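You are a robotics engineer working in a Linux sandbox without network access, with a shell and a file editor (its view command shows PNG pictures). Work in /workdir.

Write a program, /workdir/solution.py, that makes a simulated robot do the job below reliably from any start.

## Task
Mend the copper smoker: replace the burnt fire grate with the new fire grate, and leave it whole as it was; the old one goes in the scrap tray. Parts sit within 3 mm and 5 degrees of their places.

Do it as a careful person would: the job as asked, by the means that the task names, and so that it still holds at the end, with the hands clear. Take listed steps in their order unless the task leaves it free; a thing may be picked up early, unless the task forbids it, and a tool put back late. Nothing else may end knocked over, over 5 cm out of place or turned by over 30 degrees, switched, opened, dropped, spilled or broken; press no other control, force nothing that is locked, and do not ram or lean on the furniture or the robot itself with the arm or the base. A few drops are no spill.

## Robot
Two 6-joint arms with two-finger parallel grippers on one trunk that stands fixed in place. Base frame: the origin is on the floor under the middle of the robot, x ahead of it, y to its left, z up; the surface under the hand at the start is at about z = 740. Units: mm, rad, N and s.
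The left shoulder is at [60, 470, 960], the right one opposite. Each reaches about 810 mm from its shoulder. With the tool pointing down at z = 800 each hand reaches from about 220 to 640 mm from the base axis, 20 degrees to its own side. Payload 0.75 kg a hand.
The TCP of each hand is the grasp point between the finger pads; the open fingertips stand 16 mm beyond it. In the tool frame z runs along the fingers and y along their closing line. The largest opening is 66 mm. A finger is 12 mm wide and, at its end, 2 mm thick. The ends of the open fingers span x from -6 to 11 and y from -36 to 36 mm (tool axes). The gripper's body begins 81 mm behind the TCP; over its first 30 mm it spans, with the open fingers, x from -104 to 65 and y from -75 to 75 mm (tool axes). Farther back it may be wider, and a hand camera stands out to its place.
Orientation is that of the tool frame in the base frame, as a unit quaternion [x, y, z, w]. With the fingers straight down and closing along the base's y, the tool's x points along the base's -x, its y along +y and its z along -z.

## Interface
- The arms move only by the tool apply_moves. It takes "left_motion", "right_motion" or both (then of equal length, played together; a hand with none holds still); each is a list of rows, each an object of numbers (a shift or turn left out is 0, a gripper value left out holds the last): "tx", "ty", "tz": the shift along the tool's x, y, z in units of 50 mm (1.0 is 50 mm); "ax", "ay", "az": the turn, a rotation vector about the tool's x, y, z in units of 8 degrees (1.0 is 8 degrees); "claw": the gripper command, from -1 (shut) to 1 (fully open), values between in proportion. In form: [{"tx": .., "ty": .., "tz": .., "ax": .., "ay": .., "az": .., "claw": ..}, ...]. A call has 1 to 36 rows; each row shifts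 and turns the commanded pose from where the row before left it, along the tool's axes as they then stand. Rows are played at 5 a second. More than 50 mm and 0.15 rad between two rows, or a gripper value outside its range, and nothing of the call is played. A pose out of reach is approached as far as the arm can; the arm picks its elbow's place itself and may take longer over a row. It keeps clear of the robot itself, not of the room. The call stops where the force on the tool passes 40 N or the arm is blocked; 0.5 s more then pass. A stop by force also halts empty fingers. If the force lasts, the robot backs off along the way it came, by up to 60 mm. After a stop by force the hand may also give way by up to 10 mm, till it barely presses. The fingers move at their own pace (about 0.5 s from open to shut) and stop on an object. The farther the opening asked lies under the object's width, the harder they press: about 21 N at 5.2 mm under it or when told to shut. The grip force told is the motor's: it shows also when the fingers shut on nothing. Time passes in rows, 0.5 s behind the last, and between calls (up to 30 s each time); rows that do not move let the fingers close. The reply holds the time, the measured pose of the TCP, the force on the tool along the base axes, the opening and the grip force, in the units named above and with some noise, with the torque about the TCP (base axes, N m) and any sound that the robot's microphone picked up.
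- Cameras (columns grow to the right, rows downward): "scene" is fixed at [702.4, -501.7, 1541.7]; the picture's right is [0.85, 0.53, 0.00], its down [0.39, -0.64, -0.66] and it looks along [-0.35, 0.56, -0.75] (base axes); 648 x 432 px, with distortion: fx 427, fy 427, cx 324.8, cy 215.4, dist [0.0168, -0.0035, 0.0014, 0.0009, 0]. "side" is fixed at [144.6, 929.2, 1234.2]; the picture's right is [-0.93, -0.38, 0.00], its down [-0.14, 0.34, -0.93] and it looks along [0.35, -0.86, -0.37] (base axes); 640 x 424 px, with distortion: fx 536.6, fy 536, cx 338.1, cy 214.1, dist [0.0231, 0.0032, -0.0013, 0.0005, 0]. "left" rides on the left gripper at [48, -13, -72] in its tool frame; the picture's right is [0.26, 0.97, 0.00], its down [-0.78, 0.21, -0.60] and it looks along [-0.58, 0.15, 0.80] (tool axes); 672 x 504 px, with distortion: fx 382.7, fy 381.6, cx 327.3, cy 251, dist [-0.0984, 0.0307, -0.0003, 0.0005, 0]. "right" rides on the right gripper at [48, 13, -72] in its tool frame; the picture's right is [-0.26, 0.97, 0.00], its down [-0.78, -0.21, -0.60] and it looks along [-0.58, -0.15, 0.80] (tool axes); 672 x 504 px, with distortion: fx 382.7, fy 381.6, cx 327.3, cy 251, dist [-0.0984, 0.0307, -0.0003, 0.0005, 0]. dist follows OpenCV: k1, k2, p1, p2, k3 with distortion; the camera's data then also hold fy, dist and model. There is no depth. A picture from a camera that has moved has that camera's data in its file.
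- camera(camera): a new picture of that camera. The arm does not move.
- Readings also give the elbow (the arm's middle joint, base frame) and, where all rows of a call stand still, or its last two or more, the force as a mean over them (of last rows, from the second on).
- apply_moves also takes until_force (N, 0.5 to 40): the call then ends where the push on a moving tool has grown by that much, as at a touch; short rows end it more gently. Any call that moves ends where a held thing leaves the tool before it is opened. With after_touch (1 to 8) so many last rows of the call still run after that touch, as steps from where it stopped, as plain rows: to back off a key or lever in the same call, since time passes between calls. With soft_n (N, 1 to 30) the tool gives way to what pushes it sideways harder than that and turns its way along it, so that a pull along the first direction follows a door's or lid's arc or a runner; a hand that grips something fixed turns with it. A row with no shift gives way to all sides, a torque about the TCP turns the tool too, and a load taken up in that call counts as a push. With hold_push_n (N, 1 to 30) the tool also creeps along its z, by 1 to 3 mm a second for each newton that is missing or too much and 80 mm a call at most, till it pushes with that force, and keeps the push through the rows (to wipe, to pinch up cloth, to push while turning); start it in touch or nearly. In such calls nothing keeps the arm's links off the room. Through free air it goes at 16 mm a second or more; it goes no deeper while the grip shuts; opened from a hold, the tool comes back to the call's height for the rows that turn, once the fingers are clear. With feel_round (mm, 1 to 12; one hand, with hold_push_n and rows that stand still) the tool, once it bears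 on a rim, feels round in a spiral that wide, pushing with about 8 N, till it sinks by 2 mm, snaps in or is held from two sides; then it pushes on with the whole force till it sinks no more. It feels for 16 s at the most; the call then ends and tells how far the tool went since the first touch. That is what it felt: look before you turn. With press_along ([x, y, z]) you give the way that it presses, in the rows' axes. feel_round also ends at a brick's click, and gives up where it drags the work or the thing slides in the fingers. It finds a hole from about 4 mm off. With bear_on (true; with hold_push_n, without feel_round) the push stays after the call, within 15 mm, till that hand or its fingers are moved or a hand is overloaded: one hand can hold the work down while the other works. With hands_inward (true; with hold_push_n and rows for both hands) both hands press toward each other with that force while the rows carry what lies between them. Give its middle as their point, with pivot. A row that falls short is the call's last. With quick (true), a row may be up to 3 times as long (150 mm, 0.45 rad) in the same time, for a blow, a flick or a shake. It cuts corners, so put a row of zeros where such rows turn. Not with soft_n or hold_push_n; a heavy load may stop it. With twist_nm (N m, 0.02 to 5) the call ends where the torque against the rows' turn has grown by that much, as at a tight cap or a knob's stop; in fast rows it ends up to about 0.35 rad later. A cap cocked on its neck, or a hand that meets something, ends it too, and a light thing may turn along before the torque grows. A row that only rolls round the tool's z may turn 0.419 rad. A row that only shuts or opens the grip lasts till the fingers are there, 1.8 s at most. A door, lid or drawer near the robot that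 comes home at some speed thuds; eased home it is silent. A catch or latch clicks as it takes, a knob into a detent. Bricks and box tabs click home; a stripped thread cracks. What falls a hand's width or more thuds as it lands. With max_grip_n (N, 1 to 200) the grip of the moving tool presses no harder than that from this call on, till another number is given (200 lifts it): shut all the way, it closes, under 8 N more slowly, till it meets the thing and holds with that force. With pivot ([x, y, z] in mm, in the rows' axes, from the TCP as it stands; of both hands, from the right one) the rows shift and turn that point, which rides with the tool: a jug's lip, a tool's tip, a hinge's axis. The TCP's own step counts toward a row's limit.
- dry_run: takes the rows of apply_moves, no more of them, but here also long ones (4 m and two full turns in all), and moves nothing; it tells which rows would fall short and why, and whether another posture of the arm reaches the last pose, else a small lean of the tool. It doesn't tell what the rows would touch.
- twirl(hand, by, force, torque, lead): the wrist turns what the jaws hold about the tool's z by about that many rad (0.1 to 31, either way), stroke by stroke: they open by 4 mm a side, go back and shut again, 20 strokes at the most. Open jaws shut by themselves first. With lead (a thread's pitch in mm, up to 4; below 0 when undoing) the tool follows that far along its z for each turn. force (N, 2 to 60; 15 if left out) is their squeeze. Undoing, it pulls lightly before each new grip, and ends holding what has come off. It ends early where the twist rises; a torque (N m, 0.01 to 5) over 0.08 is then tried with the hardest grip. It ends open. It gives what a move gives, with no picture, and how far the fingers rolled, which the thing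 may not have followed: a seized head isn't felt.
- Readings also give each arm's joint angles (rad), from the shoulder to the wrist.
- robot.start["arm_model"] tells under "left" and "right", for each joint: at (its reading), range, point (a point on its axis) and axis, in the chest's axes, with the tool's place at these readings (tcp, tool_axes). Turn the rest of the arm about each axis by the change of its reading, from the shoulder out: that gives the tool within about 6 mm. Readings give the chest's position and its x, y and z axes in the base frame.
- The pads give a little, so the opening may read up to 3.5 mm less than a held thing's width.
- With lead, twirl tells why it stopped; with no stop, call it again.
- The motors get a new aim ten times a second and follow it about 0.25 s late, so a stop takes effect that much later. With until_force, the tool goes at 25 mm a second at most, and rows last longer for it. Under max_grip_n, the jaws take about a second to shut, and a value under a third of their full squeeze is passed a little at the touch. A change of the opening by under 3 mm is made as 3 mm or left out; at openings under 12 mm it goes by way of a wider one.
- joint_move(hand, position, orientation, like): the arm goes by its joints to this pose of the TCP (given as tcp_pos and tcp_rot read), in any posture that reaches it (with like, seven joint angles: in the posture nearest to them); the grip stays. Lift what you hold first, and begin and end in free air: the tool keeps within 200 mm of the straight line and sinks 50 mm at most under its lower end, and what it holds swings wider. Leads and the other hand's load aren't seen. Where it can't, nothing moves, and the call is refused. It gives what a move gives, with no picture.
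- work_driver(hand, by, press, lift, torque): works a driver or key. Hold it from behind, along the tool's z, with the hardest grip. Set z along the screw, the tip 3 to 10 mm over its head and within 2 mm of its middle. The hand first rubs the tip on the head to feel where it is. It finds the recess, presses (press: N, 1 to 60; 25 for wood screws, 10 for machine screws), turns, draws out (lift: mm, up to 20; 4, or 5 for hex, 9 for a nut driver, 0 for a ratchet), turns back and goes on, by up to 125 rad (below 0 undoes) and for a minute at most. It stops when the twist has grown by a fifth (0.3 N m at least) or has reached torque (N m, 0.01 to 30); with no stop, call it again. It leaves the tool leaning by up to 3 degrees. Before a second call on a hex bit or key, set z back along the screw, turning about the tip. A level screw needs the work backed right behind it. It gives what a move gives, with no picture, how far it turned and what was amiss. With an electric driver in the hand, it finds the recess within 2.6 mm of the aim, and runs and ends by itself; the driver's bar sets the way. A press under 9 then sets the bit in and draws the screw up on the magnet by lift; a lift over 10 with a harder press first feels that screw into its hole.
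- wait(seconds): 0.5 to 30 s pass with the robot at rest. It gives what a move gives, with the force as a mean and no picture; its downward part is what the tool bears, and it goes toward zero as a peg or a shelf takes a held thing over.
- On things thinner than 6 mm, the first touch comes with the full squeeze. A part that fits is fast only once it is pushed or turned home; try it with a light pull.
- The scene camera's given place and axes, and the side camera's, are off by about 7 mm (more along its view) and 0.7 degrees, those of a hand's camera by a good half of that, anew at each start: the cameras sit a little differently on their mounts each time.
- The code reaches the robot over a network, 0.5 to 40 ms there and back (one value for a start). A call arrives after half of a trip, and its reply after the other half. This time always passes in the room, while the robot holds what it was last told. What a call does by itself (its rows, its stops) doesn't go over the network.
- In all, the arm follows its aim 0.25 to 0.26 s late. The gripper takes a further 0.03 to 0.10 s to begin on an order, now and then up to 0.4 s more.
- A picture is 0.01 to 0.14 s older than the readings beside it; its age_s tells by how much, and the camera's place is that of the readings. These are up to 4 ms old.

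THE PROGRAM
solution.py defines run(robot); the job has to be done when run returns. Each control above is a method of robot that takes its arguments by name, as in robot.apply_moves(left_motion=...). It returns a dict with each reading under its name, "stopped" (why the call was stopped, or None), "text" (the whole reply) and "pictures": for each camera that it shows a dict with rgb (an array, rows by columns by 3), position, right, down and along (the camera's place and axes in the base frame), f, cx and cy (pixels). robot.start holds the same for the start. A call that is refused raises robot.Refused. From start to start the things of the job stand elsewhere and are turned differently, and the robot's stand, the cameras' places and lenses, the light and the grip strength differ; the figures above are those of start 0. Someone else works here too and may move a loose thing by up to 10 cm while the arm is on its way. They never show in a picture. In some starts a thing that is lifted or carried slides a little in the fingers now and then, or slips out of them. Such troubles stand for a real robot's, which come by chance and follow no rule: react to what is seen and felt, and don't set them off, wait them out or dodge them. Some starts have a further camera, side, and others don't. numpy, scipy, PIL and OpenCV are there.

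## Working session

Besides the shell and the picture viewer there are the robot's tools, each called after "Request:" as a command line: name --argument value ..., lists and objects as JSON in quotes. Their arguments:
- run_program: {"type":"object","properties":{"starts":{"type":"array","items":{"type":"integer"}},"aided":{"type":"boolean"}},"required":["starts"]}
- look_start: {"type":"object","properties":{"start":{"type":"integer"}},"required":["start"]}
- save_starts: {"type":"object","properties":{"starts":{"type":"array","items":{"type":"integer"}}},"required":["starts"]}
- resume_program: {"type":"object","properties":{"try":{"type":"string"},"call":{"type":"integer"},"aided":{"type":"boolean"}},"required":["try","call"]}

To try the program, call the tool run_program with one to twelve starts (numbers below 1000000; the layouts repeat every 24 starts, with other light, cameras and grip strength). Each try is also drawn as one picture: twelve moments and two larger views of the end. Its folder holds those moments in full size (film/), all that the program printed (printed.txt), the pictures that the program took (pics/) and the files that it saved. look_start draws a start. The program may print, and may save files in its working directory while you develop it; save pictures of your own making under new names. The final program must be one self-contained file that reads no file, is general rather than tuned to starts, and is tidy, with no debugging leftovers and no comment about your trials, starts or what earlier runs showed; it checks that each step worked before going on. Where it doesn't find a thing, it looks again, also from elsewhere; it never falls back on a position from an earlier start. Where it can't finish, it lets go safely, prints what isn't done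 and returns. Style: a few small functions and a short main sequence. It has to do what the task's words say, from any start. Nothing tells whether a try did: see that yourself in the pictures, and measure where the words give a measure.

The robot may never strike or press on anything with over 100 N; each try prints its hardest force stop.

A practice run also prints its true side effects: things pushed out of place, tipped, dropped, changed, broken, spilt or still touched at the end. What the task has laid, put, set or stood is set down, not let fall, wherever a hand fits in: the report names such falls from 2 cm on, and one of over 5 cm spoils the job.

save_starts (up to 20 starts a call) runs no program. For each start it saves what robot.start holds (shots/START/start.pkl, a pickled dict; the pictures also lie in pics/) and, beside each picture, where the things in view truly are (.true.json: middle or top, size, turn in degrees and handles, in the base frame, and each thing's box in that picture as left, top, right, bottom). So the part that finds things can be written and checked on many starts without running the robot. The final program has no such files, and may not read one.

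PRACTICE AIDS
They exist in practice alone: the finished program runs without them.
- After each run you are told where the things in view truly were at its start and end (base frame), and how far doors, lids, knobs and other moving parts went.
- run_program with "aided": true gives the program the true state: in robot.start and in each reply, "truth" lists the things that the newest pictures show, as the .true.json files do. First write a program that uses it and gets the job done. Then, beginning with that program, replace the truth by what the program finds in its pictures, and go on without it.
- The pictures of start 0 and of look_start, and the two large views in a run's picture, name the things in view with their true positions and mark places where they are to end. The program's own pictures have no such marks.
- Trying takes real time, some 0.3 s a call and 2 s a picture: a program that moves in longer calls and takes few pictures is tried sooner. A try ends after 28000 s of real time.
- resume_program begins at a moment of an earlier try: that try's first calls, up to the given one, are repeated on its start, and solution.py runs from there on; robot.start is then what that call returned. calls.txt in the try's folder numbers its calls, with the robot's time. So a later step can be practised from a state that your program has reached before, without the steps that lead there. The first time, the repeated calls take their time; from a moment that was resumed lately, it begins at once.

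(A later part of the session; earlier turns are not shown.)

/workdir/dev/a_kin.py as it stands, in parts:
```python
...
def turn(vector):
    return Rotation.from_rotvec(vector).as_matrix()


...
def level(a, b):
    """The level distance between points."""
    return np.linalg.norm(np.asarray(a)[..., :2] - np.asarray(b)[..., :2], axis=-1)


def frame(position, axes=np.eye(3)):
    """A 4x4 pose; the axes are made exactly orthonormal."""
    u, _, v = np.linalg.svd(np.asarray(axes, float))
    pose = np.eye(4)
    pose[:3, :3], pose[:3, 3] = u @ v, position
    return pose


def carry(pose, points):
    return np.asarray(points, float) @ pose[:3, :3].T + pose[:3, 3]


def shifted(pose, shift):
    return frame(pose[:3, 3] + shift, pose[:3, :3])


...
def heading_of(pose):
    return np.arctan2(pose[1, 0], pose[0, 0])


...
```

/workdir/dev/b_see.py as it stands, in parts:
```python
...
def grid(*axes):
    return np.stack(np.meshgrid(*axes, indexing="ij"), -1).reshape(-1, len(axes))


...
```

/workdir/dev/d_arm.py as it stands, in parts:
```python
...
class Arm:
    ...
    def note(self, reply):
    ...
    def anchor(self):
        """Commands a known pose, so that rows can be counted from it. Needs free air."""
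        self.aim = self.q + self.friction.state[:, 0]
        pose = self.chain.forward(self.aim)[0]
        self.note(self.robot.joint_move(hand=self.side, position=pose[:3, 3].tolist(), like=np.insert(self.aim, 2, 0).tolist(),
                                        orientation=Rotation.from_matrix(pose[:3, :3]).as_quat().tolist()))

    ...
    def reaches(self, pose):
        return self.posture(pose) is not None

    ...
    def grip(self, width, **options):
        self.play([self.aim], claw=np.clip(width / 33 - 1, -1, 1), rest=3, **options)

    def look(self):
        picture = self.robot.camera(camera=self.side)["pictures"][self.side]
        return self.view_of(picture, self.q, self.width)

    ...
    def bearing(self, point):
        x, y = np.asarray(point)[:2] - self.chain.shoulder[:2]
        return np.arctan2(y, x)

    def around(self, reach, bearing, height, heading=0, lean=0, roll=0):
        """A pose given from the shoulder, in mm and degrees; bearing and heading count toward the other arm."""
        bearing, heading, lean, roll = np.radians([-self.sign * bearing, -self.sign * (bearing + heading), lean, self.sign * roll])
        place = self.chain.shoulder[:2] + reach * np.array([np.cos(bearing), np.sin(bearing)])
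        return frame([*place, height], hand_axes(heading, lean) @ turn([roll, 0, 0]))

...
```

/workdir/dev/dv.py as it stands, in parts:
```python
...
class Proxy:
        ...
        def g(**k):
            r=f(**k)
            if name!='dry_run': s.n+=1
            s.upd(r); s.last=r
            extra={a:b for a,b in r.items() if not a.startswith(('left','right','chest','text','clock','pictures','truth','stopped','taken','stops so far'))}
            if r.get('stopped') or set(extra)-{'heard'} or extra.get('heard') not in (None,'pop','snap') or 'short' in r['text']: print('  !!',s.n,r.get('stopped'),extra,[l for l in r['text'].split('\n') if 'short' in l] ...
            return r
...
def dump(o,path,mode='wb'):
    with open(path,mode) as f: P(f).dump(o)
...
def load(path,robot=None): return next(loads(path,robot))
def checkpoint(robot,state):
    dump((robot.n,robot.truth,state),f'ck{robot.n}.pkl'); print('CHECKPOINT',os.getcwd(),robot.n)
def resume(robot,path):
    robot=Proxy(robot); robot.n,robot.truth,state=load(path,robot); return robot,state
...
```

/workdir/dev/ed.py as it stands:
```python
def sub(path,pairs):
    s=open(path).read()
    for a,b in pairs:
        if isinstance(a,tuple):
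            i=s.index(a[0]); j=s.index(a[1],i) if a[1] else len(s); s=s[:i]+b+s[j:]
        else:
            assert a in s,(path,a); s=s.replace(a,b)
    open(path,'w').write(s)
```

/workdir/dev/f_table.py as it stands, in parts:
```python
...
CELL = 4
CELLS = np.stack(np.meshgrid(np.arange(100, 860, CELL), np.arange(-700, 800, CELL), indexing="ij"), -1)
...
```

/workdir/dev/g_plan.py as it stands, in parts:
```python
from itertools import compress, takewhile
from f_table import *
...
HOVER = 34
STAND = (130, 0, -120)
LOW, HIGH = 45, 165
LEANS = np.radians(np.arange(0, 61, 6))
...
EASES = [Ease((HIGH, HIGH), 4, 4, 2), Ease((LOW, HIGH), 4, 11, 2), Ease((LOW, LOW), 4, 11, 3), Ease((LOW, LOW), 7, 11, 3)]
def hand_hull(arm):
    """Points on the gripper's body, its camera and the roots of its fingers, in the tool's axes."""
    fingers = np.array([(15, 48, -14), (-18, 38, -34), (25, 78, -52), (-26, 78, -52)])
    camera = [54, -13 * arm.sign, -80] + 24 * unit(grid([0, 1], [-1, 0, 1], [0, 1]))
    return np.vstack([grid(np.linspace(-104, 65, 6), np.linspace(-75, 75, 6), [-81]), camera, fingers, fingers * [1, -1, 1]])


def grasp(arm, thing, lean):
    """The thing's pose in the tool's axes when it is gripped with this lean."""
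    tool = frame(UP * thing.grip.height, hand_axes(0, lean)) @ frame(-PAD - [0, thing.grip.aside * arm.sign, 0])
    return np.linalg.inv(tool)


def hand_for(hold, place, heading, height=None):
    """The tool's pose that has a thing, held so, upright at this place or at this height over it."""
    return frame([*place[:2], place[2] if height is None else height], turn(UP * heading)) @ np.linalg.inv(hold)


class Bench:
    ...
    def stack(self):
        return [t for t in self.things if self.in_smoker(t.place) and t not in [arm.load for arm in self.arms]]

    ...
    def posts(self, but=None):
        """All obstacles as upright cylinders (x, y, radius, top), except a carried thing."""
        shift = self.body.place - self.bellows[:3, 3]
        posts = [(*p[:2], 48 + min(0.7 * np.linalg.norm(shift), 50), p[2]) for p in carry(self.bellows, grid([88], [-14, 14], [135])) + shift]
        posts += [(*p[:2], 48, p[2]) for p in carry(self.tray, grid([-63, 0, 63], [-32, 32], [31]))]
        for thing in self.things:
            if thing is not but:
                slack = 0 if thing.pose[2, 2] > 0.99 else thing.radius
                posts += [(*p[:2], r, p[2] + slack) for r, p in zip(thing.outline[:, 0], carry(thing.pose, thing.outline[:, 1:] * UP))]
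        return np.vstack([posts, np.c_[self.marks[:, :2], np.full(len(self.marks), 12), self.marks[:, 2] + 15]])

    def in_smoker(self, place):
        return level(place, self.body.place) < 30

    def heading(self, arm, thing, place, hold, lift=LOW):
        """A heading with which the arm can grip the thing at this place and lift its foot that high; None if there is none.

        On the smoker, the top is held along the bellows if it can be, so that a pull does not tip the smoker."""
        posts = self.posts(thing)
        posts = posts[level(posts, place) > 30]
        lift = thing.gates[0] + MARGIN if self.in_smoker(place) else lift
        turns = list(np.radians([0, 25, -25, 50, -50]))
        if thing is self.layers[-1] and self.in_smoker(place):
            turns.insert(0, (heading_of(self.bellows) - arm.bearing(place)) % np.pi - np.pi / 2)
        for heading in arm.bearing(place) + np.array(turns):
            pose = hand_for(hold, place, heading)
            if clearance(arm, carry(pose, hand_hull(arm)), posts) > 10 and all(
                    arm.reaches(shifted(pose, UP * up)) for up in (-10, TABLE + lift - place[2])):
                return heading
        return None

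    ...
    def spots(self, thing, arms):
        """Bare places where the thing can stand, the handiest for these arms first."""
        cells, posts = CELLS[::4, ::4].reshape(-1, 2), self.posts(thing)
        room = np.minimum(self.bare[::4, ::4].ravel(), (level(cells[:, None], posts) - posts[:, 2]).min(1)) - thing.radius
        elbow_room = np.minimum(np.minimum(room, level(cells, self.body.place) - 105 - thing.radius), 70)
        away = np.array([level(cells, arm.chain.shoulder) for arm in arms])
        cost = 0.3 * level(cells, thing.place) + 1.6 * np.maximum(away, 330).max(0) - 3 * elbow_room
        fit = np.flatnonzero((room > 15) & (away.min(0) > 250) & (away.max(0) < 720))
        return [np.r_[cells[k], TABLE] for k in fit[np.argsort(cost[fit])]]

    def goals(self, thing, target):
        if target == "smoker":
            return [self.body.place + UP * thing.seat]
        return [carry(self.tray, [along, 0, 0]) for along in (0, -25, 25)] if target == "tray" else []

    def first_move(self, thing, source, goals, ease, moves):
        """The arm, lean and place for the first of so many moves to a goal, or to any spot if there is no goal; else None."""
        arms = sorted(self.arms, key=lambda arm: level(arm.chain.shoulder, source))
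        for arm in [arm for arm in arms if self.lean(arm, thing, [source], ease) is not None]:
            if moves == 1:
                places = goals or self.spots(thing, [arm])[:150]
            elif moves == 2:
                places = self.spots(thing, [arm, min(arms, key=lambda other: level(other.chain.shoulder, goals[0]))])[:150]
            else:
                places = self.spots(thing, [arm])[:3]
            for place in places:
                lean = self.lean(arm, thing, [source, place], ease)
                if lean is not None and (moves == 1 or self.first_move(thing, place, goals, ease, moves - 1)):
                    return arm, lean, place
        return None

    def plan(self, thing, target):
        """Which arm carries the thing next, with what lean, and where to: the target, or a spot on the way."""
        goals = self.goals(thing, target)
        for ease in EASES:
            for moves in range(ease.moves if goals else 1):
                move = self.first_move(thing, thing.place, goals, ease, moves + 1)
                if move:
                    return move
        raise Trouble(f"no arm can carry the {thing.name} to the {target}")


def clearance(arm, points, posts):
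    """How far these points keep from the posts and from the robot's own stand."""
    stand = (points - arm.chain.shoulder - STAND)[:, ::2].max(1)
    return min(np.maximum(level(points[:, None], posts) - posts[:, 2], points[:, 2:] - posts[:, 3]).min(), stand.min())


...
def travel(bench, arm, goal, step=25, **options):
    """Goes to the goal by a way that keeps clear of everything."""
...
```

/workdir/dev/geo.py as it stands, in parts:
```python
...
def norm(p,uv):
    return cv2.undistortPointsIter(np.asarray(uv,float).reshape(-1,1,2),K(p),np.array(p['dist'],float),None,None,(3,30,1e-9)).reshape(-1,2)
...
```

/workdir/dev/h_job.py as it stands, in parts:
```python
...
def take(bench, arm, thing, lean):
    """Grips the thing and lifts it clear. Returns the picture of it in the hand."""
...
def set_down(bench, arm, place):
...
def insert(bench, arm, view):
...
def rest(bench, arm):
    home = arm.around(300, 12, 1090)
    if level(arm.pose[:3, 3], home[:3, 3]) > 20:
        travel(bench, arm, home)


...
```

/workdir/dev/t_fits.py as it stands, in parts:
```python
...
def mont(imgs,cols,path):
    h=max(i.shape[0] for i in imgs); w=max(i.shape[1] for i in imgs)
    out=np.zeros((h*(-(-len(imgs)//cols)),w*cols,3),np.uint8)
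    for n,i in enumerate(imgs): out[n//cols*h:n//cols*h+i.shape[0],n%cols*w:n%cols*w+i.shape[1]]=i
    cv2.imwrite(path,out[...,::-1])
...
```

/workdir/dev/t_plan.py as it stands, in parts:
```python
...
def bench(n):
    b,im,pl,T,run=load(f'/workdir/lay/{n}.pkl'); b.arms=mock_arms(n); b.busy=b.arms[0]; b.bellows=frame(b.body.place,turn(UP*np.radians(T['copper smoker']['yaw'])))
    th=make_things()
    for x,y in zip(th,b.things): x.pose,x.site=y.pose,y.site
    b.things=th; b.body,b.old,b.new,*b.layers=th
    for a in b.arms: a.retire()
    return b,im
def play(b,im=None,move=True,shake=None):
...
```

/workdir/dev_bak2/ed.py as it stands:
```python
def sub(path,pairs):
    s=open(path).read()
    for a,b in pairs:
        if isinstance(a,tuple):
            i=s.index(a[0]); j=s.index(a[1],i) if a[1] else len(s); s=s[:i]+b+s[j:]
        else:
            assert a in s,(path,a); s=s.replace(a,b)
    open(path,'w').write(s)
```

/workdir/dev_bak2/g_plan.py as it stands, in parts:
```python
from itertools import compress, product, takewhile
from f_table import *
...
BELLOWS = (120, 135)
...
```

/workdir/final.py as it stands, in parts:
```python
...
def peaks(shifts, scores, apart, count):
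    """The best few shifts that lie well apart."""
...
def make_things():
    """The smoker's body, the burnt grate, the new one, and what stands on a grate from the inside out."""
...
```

```bash
cd /workdir; cat > /tmp/a.py <<'E'
from t_plan import *
for n in (0,12):
  b,im=bench(n)
  for t in b.layers+[b.old]: t.pose=frame([300,600,740])
  th=b.new; posts=b.posts(th)
  for arm in b.arms:
    for lean in LEANS[5:]:
        hold=grasp(arm,th,lean); r=[]
        for h in np.radians([0,25,-25,50,-50]):
            pose=hand_for(hold,th.place,arm.bearing(th.place)+h)
            r.append(f"{clearance(arm,carry(pose,hand_hull(arm)),posts):4.0f}{'R' if all(arm.reaches(shifted(pose,UP*u)) for u in (-10,45)) else '-'}")
        print(n,arm.side,round(np.degrees(lean)),*r)
E
./py /tmp/a.py
```

```text
0 left 30   23-   28-   28-   37-   23-
0 left 36   13-   20-   22-   31-   17-
0 left 42    9R   14-   11-   21-    9-
0 left 48   -1R    5R    0R   10-    5-
0 left 54   -5R   -2R   -4R   -2-   -1-
0 left 60   -4-   -2R  -13R  -13-   -0-
0 right 30   37-   46-   33-   62-   23-
0 right 36   31-   49-   27-   61-   15-
0 right 42   26-   51-   21-   60-    9-
0 right 48   20-   52-   10-   65-   -1-
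0 right 54   18-   54-   -2-   70-   -5-
0 right 60   18R   51-  -13-   76-   -7-
12 left 30   23-   23-   25-   23-   31-
12 left 36   17-   13-   24-   13-   31-
12 left 42    7R    3R   20R    3-   25-
12 left 48    3R   -8R   16R   -3-   25-
12 left 54   -2R  -18R   13R  -13-   27-
12 left 60  -14-  -26R    6R  -19-   28-
12 right 30   23-   24-   23-   32-   23-
12 right 36   17-   24-   13-   31-   13-
12 right 42    8-   20-    3-   27-    3-
12 right 48    5R   13-   -8-   30-   -8-
12 right 54   -2R   13-  -16-   31-  -14-
12 right 60  -14R    6R  -25R   33-  -19-
```

```bash
cd /workdir; cat > /tmp/e.py <<'E'
from ed import sub
sub('/workdir/dev/g_plan.py',[
("posts = [(*p[:2], 48 + min(0.7 * np.linalg.norm(shift), 50), p[2]) for p in carry(self.bellows, grid([88], [-14, 14], [135])) + shift]",
 "posts = [(*p[:2], 23 + min(0.7 * np.linalg.norm(shift), 50), p[2]) for p in carry(self.bellows, BELLOWS) + shift]"),
("STAND = (130","BELLOWS = grid([72, 103], [-28, 0, 28], [134])\nSTAND = (130"),
("np.radians([0, 25, -25, 50, -50])","np.radians([0, 12, -12, 25, -25, 50, -50])"),
])
E
./py /tmp/e.py; cat > dev/t_mc.py <<'E'
from t_plan import *
import copy
L=[load(f'/workdir/lay/{n}.pkl') for n in range(24)]
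def synth(seed):
    r=np.random.default_rng(seed); n=r.integers(24); b,_=bench(n)
    while 1:
        pick=lambda f:f(L[r.integers(24)][0])[:2]+r.normal(0,20,2)
        edge=r.choice([170,200,230,280,330]); s=pick(lambda b:b.body.place); t=pick(lambda b:b.tray[:3,3]); g=pick(lambda b:b.new.place)
        if min(s[0]-85,g[0]-80,t[0]-140)<edge: continue
        b.bellows=frame([*s,TABLE],turn(UP*np.radians(r.uniform(-70,45)))); b.tray=frame([*t,744],turn(UP*r.uniform(-.7,.7)))
        for th in b.things: th.pose=frame([*s,TABLE+th.seat])
        b.new.pose=frame([*g,TABLE]); b.marks=b.marks[:0]
        P=b.posts(b.new)
        if (level(g,P)-P[:,2]).min()>65 and (level(P[:6,None],P[6:12])).min()>100 and level(s,P[6:12]).min()>135: break
    P=b.posts(); bare=(level(CELLS[...,None,:],P)-P[:,2]).min(-1)>4
    bare&=(CELLS[...,0]>edge)&(CELLS[...,0]<edge+520)&(np.abs(CELLS[...,1]-60)<r.uniform(560,700))&~((CELLS[...,0]>edge+340)&(CELLS[...,1]>200))
    b.bare=cv2.distanceTransform(np.uint8(bare),cv2.DIST_L2,5)*CELL
    return b,f'edge {edge} smo {s.round()} {np.degrees(heading_of(b.bellows)):.0f} tray {t.round()} new {g.round()}'
if __name__=='__main__':
  for seed in range(int(sys.argv[1]),int(sys.argv[2])):
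    b,d=synth(seed); t0=time.time(); ok,out=play(b)
    print(seed,ok,len(out.split()),round(time.time()-t0),'' if ok and out.count(':')<14 else d+' '+out,flush=True)
E
cd dev; (../py t_mc.py 0 50 > /tmp/o1 2>&1 &  ../py t_mc.py 50 100 > /tmp/o2 2>&1; wait); cat /tmp/o1 /tmp/o2 | grep -c True;  cat /tmp/o1 /tmp/o2 | grep -v "True [0-9]* [0-9]* $" | sed -E 's/(spa|fue|lin):l0\^[0-9]+ //g'
```

```text
100
```

```bash
cd /workdir; cat > dev/t_mc2.py <<'E'
from t_mc import *
for seed in range(int(sys.argv[1]),int(sys.argv[2])):
    b,_=bench(seed%24); r=np.random.default_rng(seed); at=r.integers(0,12); note=[]
    def shake(b,count,th):
        if count!=at: return False
        what='tray' if th is b.old and r.random()<.5 else 'smoker' if b.in_smoker(th.place) or r.random()<.2 else 'part'
        for _ in range(300):
            d=turn(UP*r.uniform(0,7))@[r.uniform(60,100),0,0]; P=b.posts()
            if what=='tray': mine=np.zeros(len(P),bool); mine[6:12]=True
            elif what=='smoker': mine=level(P,b.body.place)<3; mine[:6]=True
            else: mine=level(P,th.place)<3
            Q=P[mine]+np.r_[d,0]; O=P[~mine]
            edge=CELLS[b.bare[:,150:260].max(1).astype(bool)&(b.bare[:,150:260]>8).mean(1).__gt__(.3)][0,0,0]
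            if (level(Q[:,None],O)-Q[:,2:3]-O[:,2]).min()>10 and (Q[:,0]-Q[:,2]).min()>edge: break
        else: return False
        if what=='tray': b.tray=shifted(b.tray,d)
        else:
            for t in (b.stack() if what=='smoker' else [th]): t.pose=shifted(t.pose,d)
        note.append(f'{what} {th.name} {d.round()} -> {Q[-1,:2].round()}'); return True
    ok,out=play(b,shake=shake)
    print(seed,ok,len(out.split()),'' if ok and out.count(':')<15 else f'{note} '+out,flush=True)
E
cd dev; (../py t_mc2.py 0 72 > /tmp/o1 2>&1 &  ../py t_mc2.py 72 144 > /tmp/o2 2>&1; wait); cat /tmp/o1 /tmp/o2 | grep -c True;  cat /tmp/o1 /tmp/o2 | grep -v "True [0-9]* $" | sed -E 's/\^[0-9]+//g'
```

```text
Still running in the background as job /tmp/bash_jobs.1000/7150aa5a047c (pid 11897).
```

```bash
cd /workdir; tail -42 runs/038_start62/log.txt | cut -c1-170; sed -n 436,462p runs/038_start62/calls.txt | cut -c1-150; cat /tmp/o1 /tmp/o2 | wc -l
```

```text
rec smo @399.2 108.3 740.0 d(0.0 0.0 0.0) t(-0.0 0.0) 0.77
low spa @398.7 108.4 887.7 d(-0.5 0.1 -1.3) t(0.2 -0.2) 12.50 F(2.0 -2.0 3.9) n416 
low spa @400.2 108.6 887.1 d(1.0 0.3 -0.6) t(0.0 -0.0) 12.50 F(8.6 -8.9 1.1) n417 
rec smo @399.1 108.4 740.0 d(-0.0 0.1 -0.0) t(0.0 0.0) 0.67
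low spa @399.0 108.3 884.5 d(-0.1 -0.2 -0.5) t(-0.2 0.3) 12.50 F(3.2 -1.9 3.7) n421 
rec spa @399.2 108.0 884.0 d(0.2 -0.3 -0.5) t(0.0 0.0) 0.76
 + smo @399.2 108.3 740.0 d(0.0 -0.2 0.0) t(0.0 -0.0) 0.98
TRUTH smoker spa F(9.5 -10.4 1.1) n426  true 398.0 106.0 884.0 t0 body 397.9 106.3 740.0 t0 me 399.2 108.0 884.0
CK 426 smo
PLAN left 0 [399. 108. 848.] fun
rec fun @319.6 299.9 738.8 d(-0.0 -0.2 -0.3) t(-0.0 0.1) 0.80
rec fun @319.2 299.9 740.5 d(-0.4 -0.1 1.7) t(0.1 0.2) 0.69
grip fun @318.6 300.3 740.2 d(-0.6 0.4 -0.3) t(0.1 0.1) 24.10 F(3.6 -0.6 8.2) n437 
hold fun @323.9 299.4 789.5 d(0.8 0.3 -0.5) t(-1.2 0.7) 0.65 F(-0.1 0.3 -8.4) n440 
MISHAP the funnel top slipped out of the fingers smo
rec fun @326.9 301.9 737.5 d(0.6 4.2 -2.5) t(0.0 -0.0) 0.06
WIDE fun @306.0 310.3 741.1 d(-20.3 12.6 1.1) t(0.1 0.1) 0.76
rec fun @306.6 310.6 739.0 d(0.6 0.4 -2.0) t(0.0 0.0) 0.80
FOUND table fun F(8.8 -5.0 0.4) n449  true 306.0 309.0 740.0 t0 body 397.9 106.3 740.0 t0 me 306.6 310.6 739.0
CK 449 smo
PLAN left 0 [399. 108. 848.] fun
rec fun @306.9 310.5 738.9 d(0.3 -0.1 -0.1) t(0.0 0.1) 0.79
rec fun @306.3 310.6 740.4 d(-0.6 0.1 1.4) t(0.1 0.2) 0.71
grip fun @306.3 310.9 740.1 d(-0.0 0.3 -0.3) t(0.1 0.2) 23.80 F(-0.3 1.8 6.6) n456 
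MISHAP the funnel top slipped out of the fingers smo
rec fun @311.5 314.7 744.3 d(2.5 4.3 4.3) t(-0.0 -0.0) 0.03
WIDE fun @421.2 260.5 736.0 d(112.1 -49.8 -4.0) t(-0.0 -0.0) 0.23
rec fun @316.0 310.9 740.9 d(7.0 0.5 0.9) t(-0.0 0.0) 0.06
WIDE fun @407.8 261.1 743.7 d(98.8 -49.2 3.7) t(0.0 -0.0) 0.29
rec fun @312.3 309.4 735.7 d(3.3 -1.0 -4.3) t(-0.0 0.0) 0.07
WIDE fun @398.6 257.1 739.0 d(89.5 -53.2 -1.0) t(0.0 0.0) 0.27
rec fun @309.7 306.0 740.0 d(0.6 -4.3 -0.0) t(-0.0 0.0) 0.07
WIDE fun @410.5 270.6 743.5 d(101.4 -39.8 3.5) t(0.0 0.0) 0.28
rec fun @310.7 305.4 735.7 d(1.7 -4.9 -4.3) t(0.0 0.0) 0.04
WIDE fun @392.6 268.7 741.7 d(83.6 -41.6 1.7) t(0.0 -0.0) 0.25
rec fun @313.6 311.9 744.0 d(4.5 1.6 4.0) t(-0.0 0.0) 0.07
WIDE fun @421.4 259.9 743.8 d(112.4 -50.4 3.8) t(0.0 -0.0) 0.27
rec fun @312.6 314.3 737.6 d(3.5 4.0 -2.4) t(0.0 0.0) 0.08
WIDE fun @398.8 256.8 737.6 d(89.8 -53.5 -2.4) t(0.0 0.0) 0.31
rec fun @313.7 307.4 735.8 d(4.7 -2.9 -4.2) t(-0.0 0.0) 0.06
WIDE fun @409.7 270.7 743.9 d(100.7 -39.7 3.9) t(0.0 -0.0) 0.28
MISHAP the funnel top is not to be seen smo
436 798.8 s apply_moves
437 800.3 s apply_moves
438 802.5 s apply_moves
439 804.2 s apply_moves
440 804.2 s camera
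441 806.5 s apply_moves
442 808.0 s apply_moves
443 810.2 s apply_moves
444 811.3 s apply_moves
445 812.1 s joint_move
446 814.0 s apply_moves
447 814.0 s camera
448 816.0 s apply_moves
449 816.0 s camera
450 817.2 s apply_moves
451 817.3 s camera
452 819.3 s apply_moves
453 819.3 s camera
454 821.0 s apply_moves
455 823.5 s apply_moves
456 825.0 s apply_moves
457 827.2 s apply_moves
458 829.8 s apply_moves
459 831.3 s apply_moves
460 833.4 s apply_moves
461 834.8 s apply_moves
462 835.5 s joint_move
106
```

```bash
cd /workdir
sleep 200; cat /tmp/o1 /tmp/o2 | wc -l; cat /tmp/o1 /tmp/o2 | grep -c True;  cat /tmp/o1 /tmp/o2 | grep -v "True [0-9]* $" | sed -E 's/\^[0-9]+//g'
```

```text
106
105
120 False 17 ['smoker liner [-11. -82.   0.] -> [402.  58.]'] fun:l0 spa:l0 fue:l0 ~lin:l0 bur:l18 bur:r0  TROUBLE no arm can carry the new grate to the smoker
```

```bash
cd /workdir; tail -n 2 /tmp/o1 /tmp/o2; ps aux | grep t_mc2 | head; which py-spy
```

```text
==> /tmp/o1 <==
32 True 12 
33 True 12 

==> /tmp/o2 <==
142 True 12 
143 True 12 
agent    12080  0.0  0.0   4320  2644 ?        S    12:46   0:00 grep t_mc2which: no py-spy in (/usr/local/sbin:/usr/local/bin:/usr/sbin:/usr/bin:/sbin:/bin)
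```

```bash
cd /workdir; kill 11901; cat > /tmp/e.py <<'E'
from ed import sub
sub('/workdir/dev/g_plan.py',[
(('        fit = np.flatnonzero((room > 15)','    def goals('),'''        fit = (room > 15) & (away.min(0) > 250) & (away.max(0) < 720)
        return peaks(np.insert(cells[fit], 2, TABLE, axis=1), -cost[fit], 20, 40)

'''),
('self.spots(thing, [arm])[:150]','self.spots(thing, [arm])'),
('goals[0]))])[:150]','goals[0]))])'),
('''            for moves in range(ease.moves if goals else 1):
''','''            if goals and all(self.lean(arm, thing, [goal], ease) is None for arm, goal in product(self.arms, goals)):
                continue
            for moves in range(ease.moves if goals else 1):
'''),
('from itertools import compress, takewhile','from itertools import compress, product, takewhile'),
])
E
./py /tmp/e.py; cd dev; (timeout 500 ../py t_mc2.py 34 54 > /tmp/o1 2>&1 &  timeout 500 ../py t_mc2.py 54 72 > /tmp/o2 2>&1; wait); cat /tmp/o1 /tmp/o2 | grep -c True;  cat /tmp/o1 /tmp/o2 | grep -v "True [0-9]* $" | sed -E 's/\^[0-9]+//g'
cat > /workdir/solution.py <<'E'
import sys; sys.path.insert(0,'/workdir/dev')
from i_main import *
from dv import *
def scan(b):
    V=[]
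    for arm,other in (b.arms,b.arms[::-1]):
        rest(b,other); rest(b,arm)
        for place in SURVEY:
            arm.go(arm.around(*place),step=30,rest=2); V.append(arm.look())
    return V
def run(robot):
    robot,(b,_)=resume(robot,'/workdir/runs/038_start62/ck449.pkl')
    b.bellows=frame(b.body.place,turn(UP*b.bellows))
    for a in b.arms: a.note(robot.start); a.anchor()
    V=scan(b); dump((V,b,robot.truth),'lying.pkl')
E
tail -3 /workdir/runs/038_start62/calls.txt
```

```text
36
48 False 17 ['smoker spark screen [-42. -69.   0.] -> [371.  71.]'] fun:l0 ~spa:l0 fue:l0 lin:l0 bur:l18 bur:r0  TROUBLE no arm can carry the new grate to the smoker
50 False 21 ['part spark screen [-76. -63.   0.] -> [232. 453.]'] fun:l0 spa:l0 fue:l0 lin:l0 bur:l0 bur:r0 new:l18 lin:l0 fue:l0 ~ TROUBLE no arm can carry the spark screen to the smoker
477 860.1 s apply_moves
478 860.1 s camera
479 865.3 s apply_moves
```

Request:
resume_program --try "038_start62" --call 479 --aided true

```text
start 62: the program ran to its end; ended at 965 s after 51 calls; force stops 0; side effects: none; picture: runs/039_start62/film.png
truly, at the start (base frame, mm): copper smoker middle [442.0, 125.0, 807.0], turned 25.0 degrees; new fire grate middle [391.0, -102.0, 810.0], turned 66.0 degrees; smoker funnel top middle [412.0, 110.0, 905.0], turned 25.0 degrees; scrap tray top [496.0, -255.0, 744.0], turned -86.0 degrees; scrap tray middle [496.0, -255.0, 757.0], turned -86.0 degrees
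truly, at the end (base frame, mm): copper smoker middle [428.0, 121.0, 807.0], turned 26.0 degrees; new fire grate middle [398.0, 108.0, 814.0], turned 105.0 degrees; steel fire liner middle [398.0, 108.0, 820.0], turned 31.0 degrees; fuel cartridge middle [398.0, 108.0, 829.0], turned 25.0 degrees; spark screen middle [398.0, 106.0, 898.0], turned 25.0 degrees; smoker funnel top middle [428.0, 251.0, 777.0], turned 61.0 degrees; burnt fire grate middle [499.0, -256.0, 814.0], turned -30.0 degrees; scrap tray top [496.0, -255.0, 744.0], turned -86.0 degrees; smoker leaflet middle [690.0, 435.0, 873.0], turned -89.0 degrees; scrap tray middle [496.0, -255.0, 757.0], turned -86.0 degrees
```

```bash
cd /workdir; for s in 57 59 61; do grep -E "^(CK|PLAN)" runs/038_start$s/log.txt | cut -c1-40 | paste - - | tr '\n' ';' | sed 's/smo\tPLAN//g'; echo; done; cat > /tmp/a.py <<'E'
from g_plan import *
from dv import *
from t_fits import mont
V,b,T=load('/workdir/runs/039_start62/lying.pkl'); print(T['smoker funnel top'])
mont([V[k].rgb for k in (1,2,3,8,9,11)],3,'/workdir/v/m1.png')
E
./py /tmp/a.py
```

```text
CK 52  left 0 [300. 260. 740.] fun;CK 79  left 0 [360. 380. 740.] spa;CK 100  left 0 [380. 500. 740.] fue;CK 124  left 0 [300. 580. 740.] lin;CK 147  left 0 [280.   0. 740.] bur;CK 171  right 0 [ 464. -272.  744.] bur;CK 198  right 0 [280.   0. 740.] new;CK 222  left 0 [448. 106. 744.] new;CK 305  left 0 [448. 106. 764.] lin;CK 311  left 0 [448. 106. 764.] lin;CK 317  left 0 [448. 106. 764.] lin;CK 368  left 0 [448. 105. 764.] fue;CK 406  left 0 [447. 105. 764.] fue;CK 446  left 0 [448. 105. 884.] spa;CK 484  left 0 [448. 105. 848.] fun;
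CK 52  left 0 [320. 280. 740.] fun;CK 76  left 0 [380. 420. 740.] spa;CK 97  left 0 [320. 520. 740.] fue;CK 118  left 0 [340. 640. 740.] lin;CK 140  left 0 [260.   0. 740.] bur;CK 160  right 0 [ 408. -228.  744.] bur;CK 184  right 12 [280. -20. 740.] new;CK 206  left 6 [435.  99. 744.] new;CK 250  left 0 [435.  99. 764.] lin;CK 296  left 0 [435.  99. 764.] fue;CK 332  left 0 [435.  99. 884.] spa;CK 361  left 0 [435.  99. 848.] fun;
CK 52  left 0 [340. 440. 740.] fun;CK 77  left 0 [340. 580. 740.] spa;CK 98  left 0 [260. 640. 740.] fue;CK 120  left 0 [460. 380. 740.] lin;CK 142  left 0 [260.   0. 740.] bur;CK 164  right 0 [ 484. -268.  744.] bur;CK 187  left 12 [340. 228. 744.] new;CK 233  left 0 [340. 228. 764.] lin;CK 265  left 0 [340. 228. 764.] fue;CK 300  left 0 [340. 228. 884.] spa;CK 328  left 0 [340. 228. 848.] fun;
{'name': 'smoker funnel top', 'centre': [428.0, 251.0, 777.0], 'size': [91.0, 91.0, 114.0], 'yaw': 61.0, 'tilt': 118, 'foot_top_z': [704.0, 850.0]}
```

View /workdir/v/m1.png

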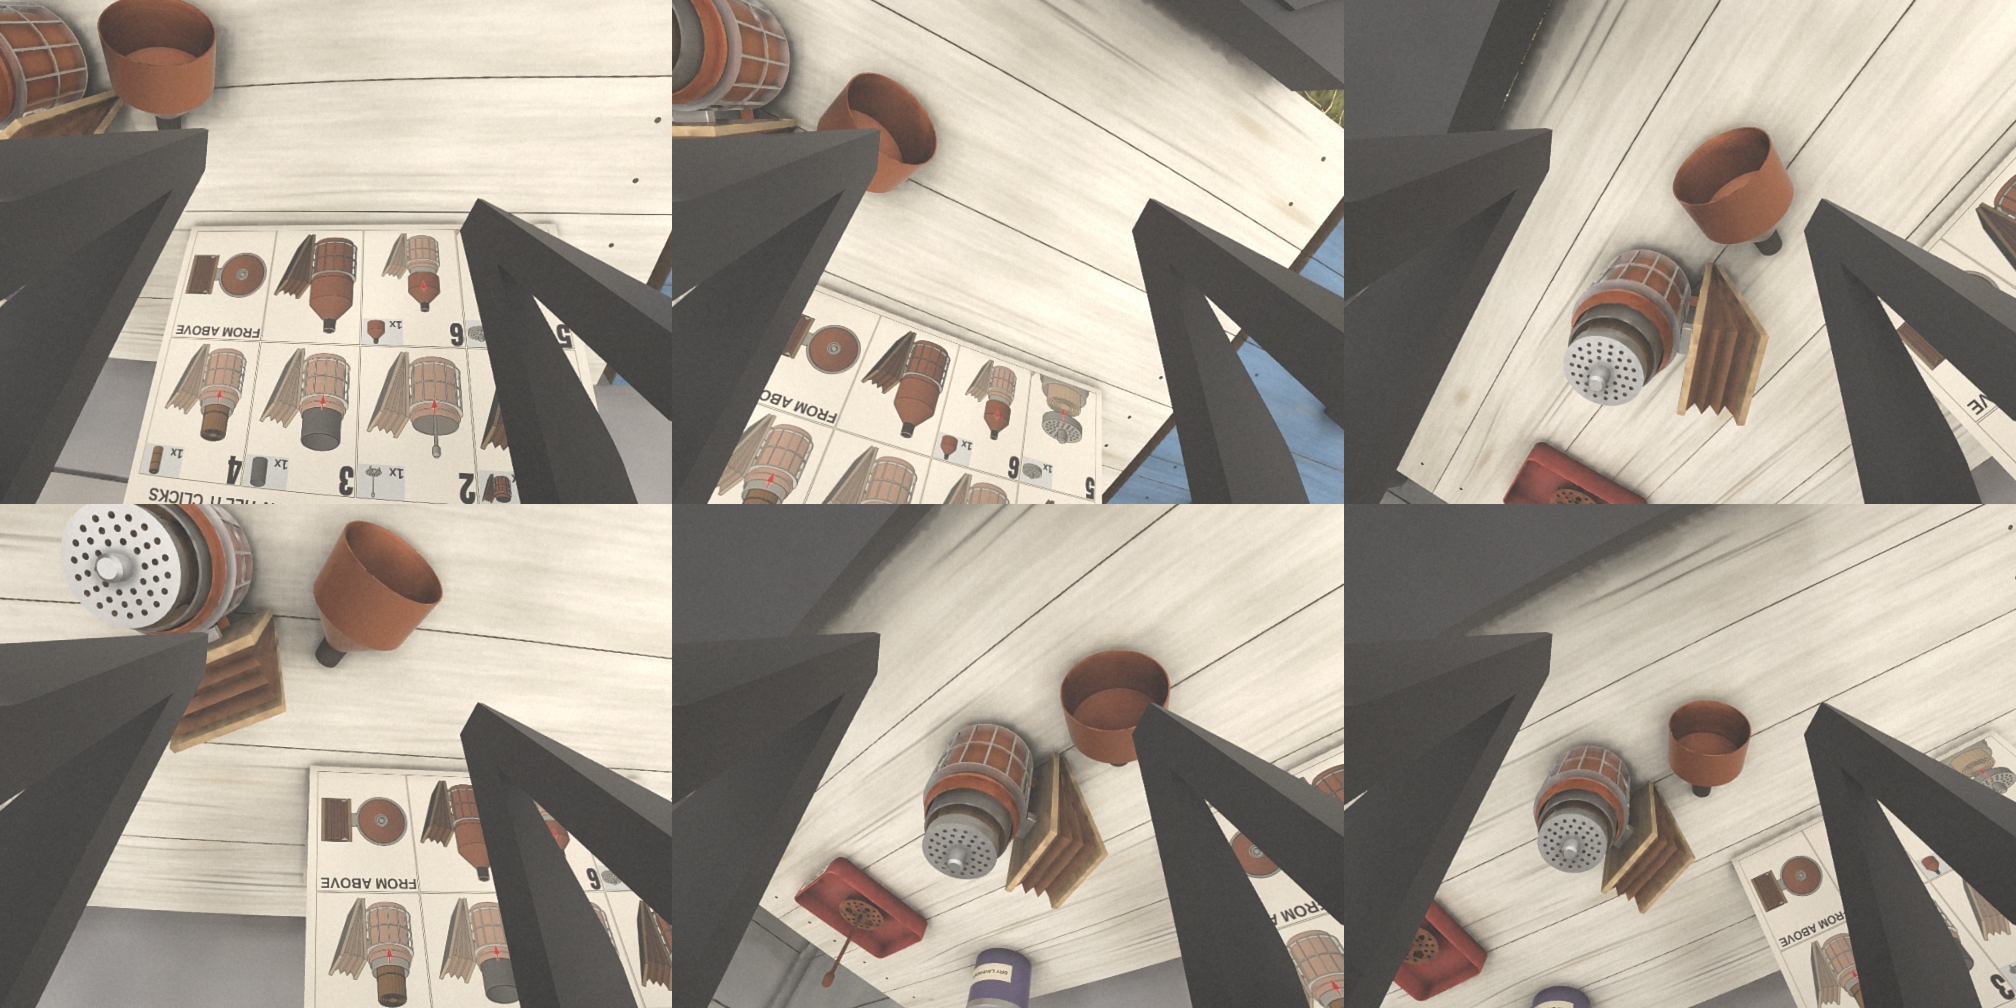

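```bash
cd /workdir; cat > dev/xl.py <<'E'
"""experiments with lying parts"""
from i_main import *
from dv import *
def upgrade(b):
    if np.ndim(b.bellows)==0: b.bellows=frame(b.body.place,turn(UP*b.bellows))
    th=make_things()
    for x,y in zip(th,b.things): x.pose,x.site,x.tries=y.pose,y.site,y.tries
    b.things=th; b.body,b.old,b.new,*b.layers=th
    return b
def scan(b):
    V=[]
    for arm,other in (b.arms,b.arms[::-1]):
        rest(b,other); rest(b,arm)
        for place in SURVEY:
            arm.go(arm.around(*place),step=30,rest=2); V.append(arm.look())
    rest(b,arm)
    return V
def topple(b,thing,place,yaw,arm):
    for a in b.arms:
        if a is not arm: rest(b,a)
    b.busy=arm; place=np.r_[place,TABLE]
    take(b,arm,thing,b.lean(arm,thing,[thing.place,place],EASES[1]))
    d=np.array([np.cos(yaw),np.sin(yaw),0]); edge=place+d*thing.radius+UP*3
    for ang in (1.0,0.9,0.8):
      for h in arm.bearing(place)+np.radians([0,30,-30,60,-60,90,-90,130,-130]):
        p=hand_for(arm.hold,place,h,TABLE+3)
        arc=[frame(edge,turn(np.cross(UP,d)*a))@frame(-edge)@p for a in np.linspace(0,ang,5)]
        if all(arm.reaches(x) for x in arc) and carry(arc[-1],hand_hull(arm))[:,2].min()>TABLE+10: break
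      else: continue
      break
    else: print('no way'); return set_down(b,arm,place)
    travel(b,arm,shifted(p,UP*45),step=18); arm.go(p,step=8); arm.go(*arc[1:],step=12); print('hold before',arm.width)
    arm.load=None; arm.grip(66 if not thing.grip.aside else 40)
    arm.go(shifted(arm.pose,-arm.pose[:3,2]*35),shifted(arm.pose,-arm.pose[:3,2]*35+UP*90),step=15,free=False); arm.anchor()
    thing.site='lost'; thing.pose=frame(place+d*100)
    rest(b,arm)
E
cat > solution.py <<'E'
import sys; sys.path.insert(0,'/workdir/dev')
from xl import *
import traceback
PLAN={'57':(147,[('lin',(330,640),20,0),('fue',(450,520),-20,0),('fun',(300,300),100,0),('new',(330,-100),-100,1)]),
      '59':(140,[('lin',(340,640),-60,0),('fue',(260,420),-90,0),('new',(400,-60),20,1)]),
      '61':(142,[('fue',(260,640),10,0),('lin',(460,450),120,0),('fun',(300,440),30,0),('new',(380,0),-50,1)])}
def run(robot):
    s=os.getcwd().split('start')[1]; n,todo=PLAN[s]
    robot,(b,_)=resume(robot,f'/workdir/runs/038_start{s}/ck{n}.pkl'); upgrade(b)
    for a in b.arms: a.note(robot.start)
    try:
      for k,place,yaw,a in todo:
        topple(b,next(t for t in b.things if t.name[:3]==k),place,np.radians(yaw),b.arms[a])
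    except Exception: print(traceback.format_exc()[-600:])
    V=scan(b); dump((V,b,robot.truth),'lying.pkl'); checkpoint(robot,(b,0))
E
```

```text
(no output)
```

Request:
resume_program --try "038_start57" --call 147 --aided true

```text
start 57: the program ran to its end; ended at 461 s after 68 calls; force stops 0; side effects: none; picture: runs/040_start57/film.png
truly, at the start (base frame, mm): copper smoker middle [477.0, 92.0, 807.0], turned -28.0 degrees; new fire grate middle [420.0, -101.0, 810.0], turned 51.0 degrees; smoker funnel top middle [447.0, 108.0, 905.0], turned -28.0 degrees; scrap tray top [459.0, -267.0, 744.0], turned -100.0 degrees; smoker leaflet middle [695.0, 280.0, 873.0], turned -89.0 degrees; scrap tray middle [459.0, -267.0, 757.0], turned -100.0 degrees
truly, at the end (base frame, mm): copper smoker middle [476.0, 94.0, 808.0], turned -28.0 degrees; new fire grate middle [420.0, -101.0, 810.0], turned 51.0 degrees; steel fire liner middle [432.0, 642.0, 778.0], turned -91.0 degrees; fuel cartridge middle [377.0, 504.0, 805.0], turned 21.0 degrees; spark screen middle [358.0, 383.0, 754.0], turned -1.0 degrees; smoker funnel top middle [300.0, 262.0, 797.0], turned 48.0 degrees; burnt fire grate middle [447.0, 109.0, 814.0], turned -28.0 degrees; scrap tray top [459.0, -267.0, 744.0], turned -100.0 degrees; scrap tray middle [459.0, -267.0, 757.0], turned -100.0 degrees
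hold before 1.3
]==k),place,np.radians(yaw),b.arms[a])
    ~~~~~~^^^^^^^^^^^^^^^^^^^^^^^^^^^^^^^^^^^^^^^^^^^^^^^^^^^^^^^^^^^^^^^^^^^^^^^^^^^^^^
  File "/workdir/dev/xl.py", line 34, in topple
    arm.go(shifted(arm.pose,-arm.pose[:3,2]*35),shifted(arm.pose,-arm.pose[:3,2]*35+UP*90),step=15,free=False); arm.anchor()
    ~~~~~~^^^^^^^^^^^^^^^^^^^^^^^^^^^^^^^^^^^^^^^^^^^^^^^^^^^^^^^^^^^^^^^^^^^^^^^^^^^^^^^^^^^^^^^^^^^^^^^^^^^^
  File "/workdir/dev/d_arm.py", line 156, in go
    raise Trouble(f"the {self.side} arm cannot reach {poses[-1][:3, 3].round()}")
d_arm.Trouble: the left arm cannot reach [448. 654. 972.]

CHECKPOINT /workdir/runs/040_start57 215
```

Request:
resume_program --try "038_start59" --call 140 --aided true

```text
start 59: the program ran to its end; ended at 534 s after 109 calls; force stops 0; side effects: none; picture: runs/041_start59/film.png
truly, at the start (base frame, mm): copper smoker middle [468.0, 89.0, 807.0], turned -23.0 degrees; new fire grate middle [460.0, -55.0, 810.0], turned -13.0 degrees; smoker funnel top middle [437.0, 102.0, 905.0], turned -23.0 degrees; scrap tray top [414.0, -223.0, 744.0], turned -75.0 degrees; scrap tray middle [414.0, -223.0, 757.0], turned -75.0 degrees; smoker leaflet middle [589.0, 505.0, 873.0], turned -107.0 degrees
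truly, at the end (base frame, mm): copper smoker middle [467.0, 89.0, 808.0], turned -23.0 degrees; new fire grate middle [404.0, -56.0, 810.0], turned -8.0 degrees; steel fire liner middle [431.0, 634.0, 778.0], turned 44.0 degrees; fuel cartridge middle [207.0, 350.0, 767.0], turned 175.0 degrees; spark screen middle [377.0, 423.0, 754.0], turned 12.0 degrees; smoker funnel top middle [318.0, 282.0, 797.0], turned 51.0 degrees; burnt fire grate middle [437.0, 102.0, 814.0], turned -23.0 degrees; scrap tray top [414.0, -223.0, 744.0], turned -75.0 degrees; smoker leaflet middle [603.0, 497.0, 873.0], turned -105.0 degrees; scrap tray middle [414.0, -223.0, 757.0], turned -75.0 degrees
hold before 2.7
hold before 53.8
no way
CHECKPOINT /workdir/runs/041_start59 249
```

Request:
resume_program --try "038_start61" --call 142 --aided true

```text
start 61: the program ran to its end; ended at 463 s after 68 calls; force stops 0; side effects: none; picture: runs/042_start61/film.png
truly, at the start (base frame, mm): copper smoker middle [369.0, 215.0, 807.0], turned -23.0 degrees; new fire grate middle [359.0, -7.0, 810.0], turned 26.0 degrees; fuel cartridge middle [338.0, 228.0, 829.0], turned -23.0 degrees; spark screen middle [338.0, 228.0, 898.0], turned -23.0 degrees; smoker funnel top middle [338.0, 228.0, 905.0], turned -23.0 degrees; scrap tray top [477.0, -265.0, 744.0], turned -106.0 degrees; scrap tray middle [477.0, -265.0, 757.0], turned -106.0 degrees
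truly, at the end (base frame, mm): copper smoker middle [368.0, 216.0, 808.0], turned -23.0 degrees; new fire grate middle [359.0, -7.0, 810.0], turned 26.0 degrees; steel fire liner middle [459.0, 378.0, 796.0], turned 26.0 degrees; fuel cartridge middle [326.0, 695.0, 767.0], turned -77.0 degrees; spark screen middle [340.0, 581.0, 754.0], turned 39.0 degrees; smoker funnel top middle [340.0, 440.0, 797.0], turned 80.0 degrees; burnt fire grate middle [338.0, 229.0, 814.0], turned -23.0 degrees; scrap tray top [477.0, -265.0, 744.0], turned -106.0 degrees; scrap tray middle [477.0, -265.0, 757.0], turned -106.0 degrees
hold before 52.8
]==k),place,np.radians(yaw),b.arms[a])
    ~~~~~~^^^^^^^^^^^^^^^^^^^^^^^^^^^^^^^^^^^^^^^^^^^^^^^^^^^^^^^^^^^^^^^^^^^^^^^^^^^^^^
  File "/workdir/dev/xl.py", line 34, in topple
    arm.go(shifted(arm.pose,-arm.pose[:3,2]*35),shifted(arm.pose,-arm.pose[:3,2]*35+UP*90),step=15,free=False); arm.anchor()
    ~~~~~~^^^^^^^^^^^^^^^^^^^^^^^^^^^^^^^^^^^^^^^^^^^^^^^^^^^^^^^^^^^^^^^^^^^^^^^^^^^^^^^^^^^^^^^^^^^^^^^^^^^^
  File "/workdir/dev/d_arm.py", line 156, in go
    raise Trouble(f"the {self.side} arm cannot reach {poses[-1][:3, 3].round()}")
d_arm.Trouble: the left arm cannot reach [413. 667. 942.]

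CHECKPOINT /workdir/runs/042_start61 210
```

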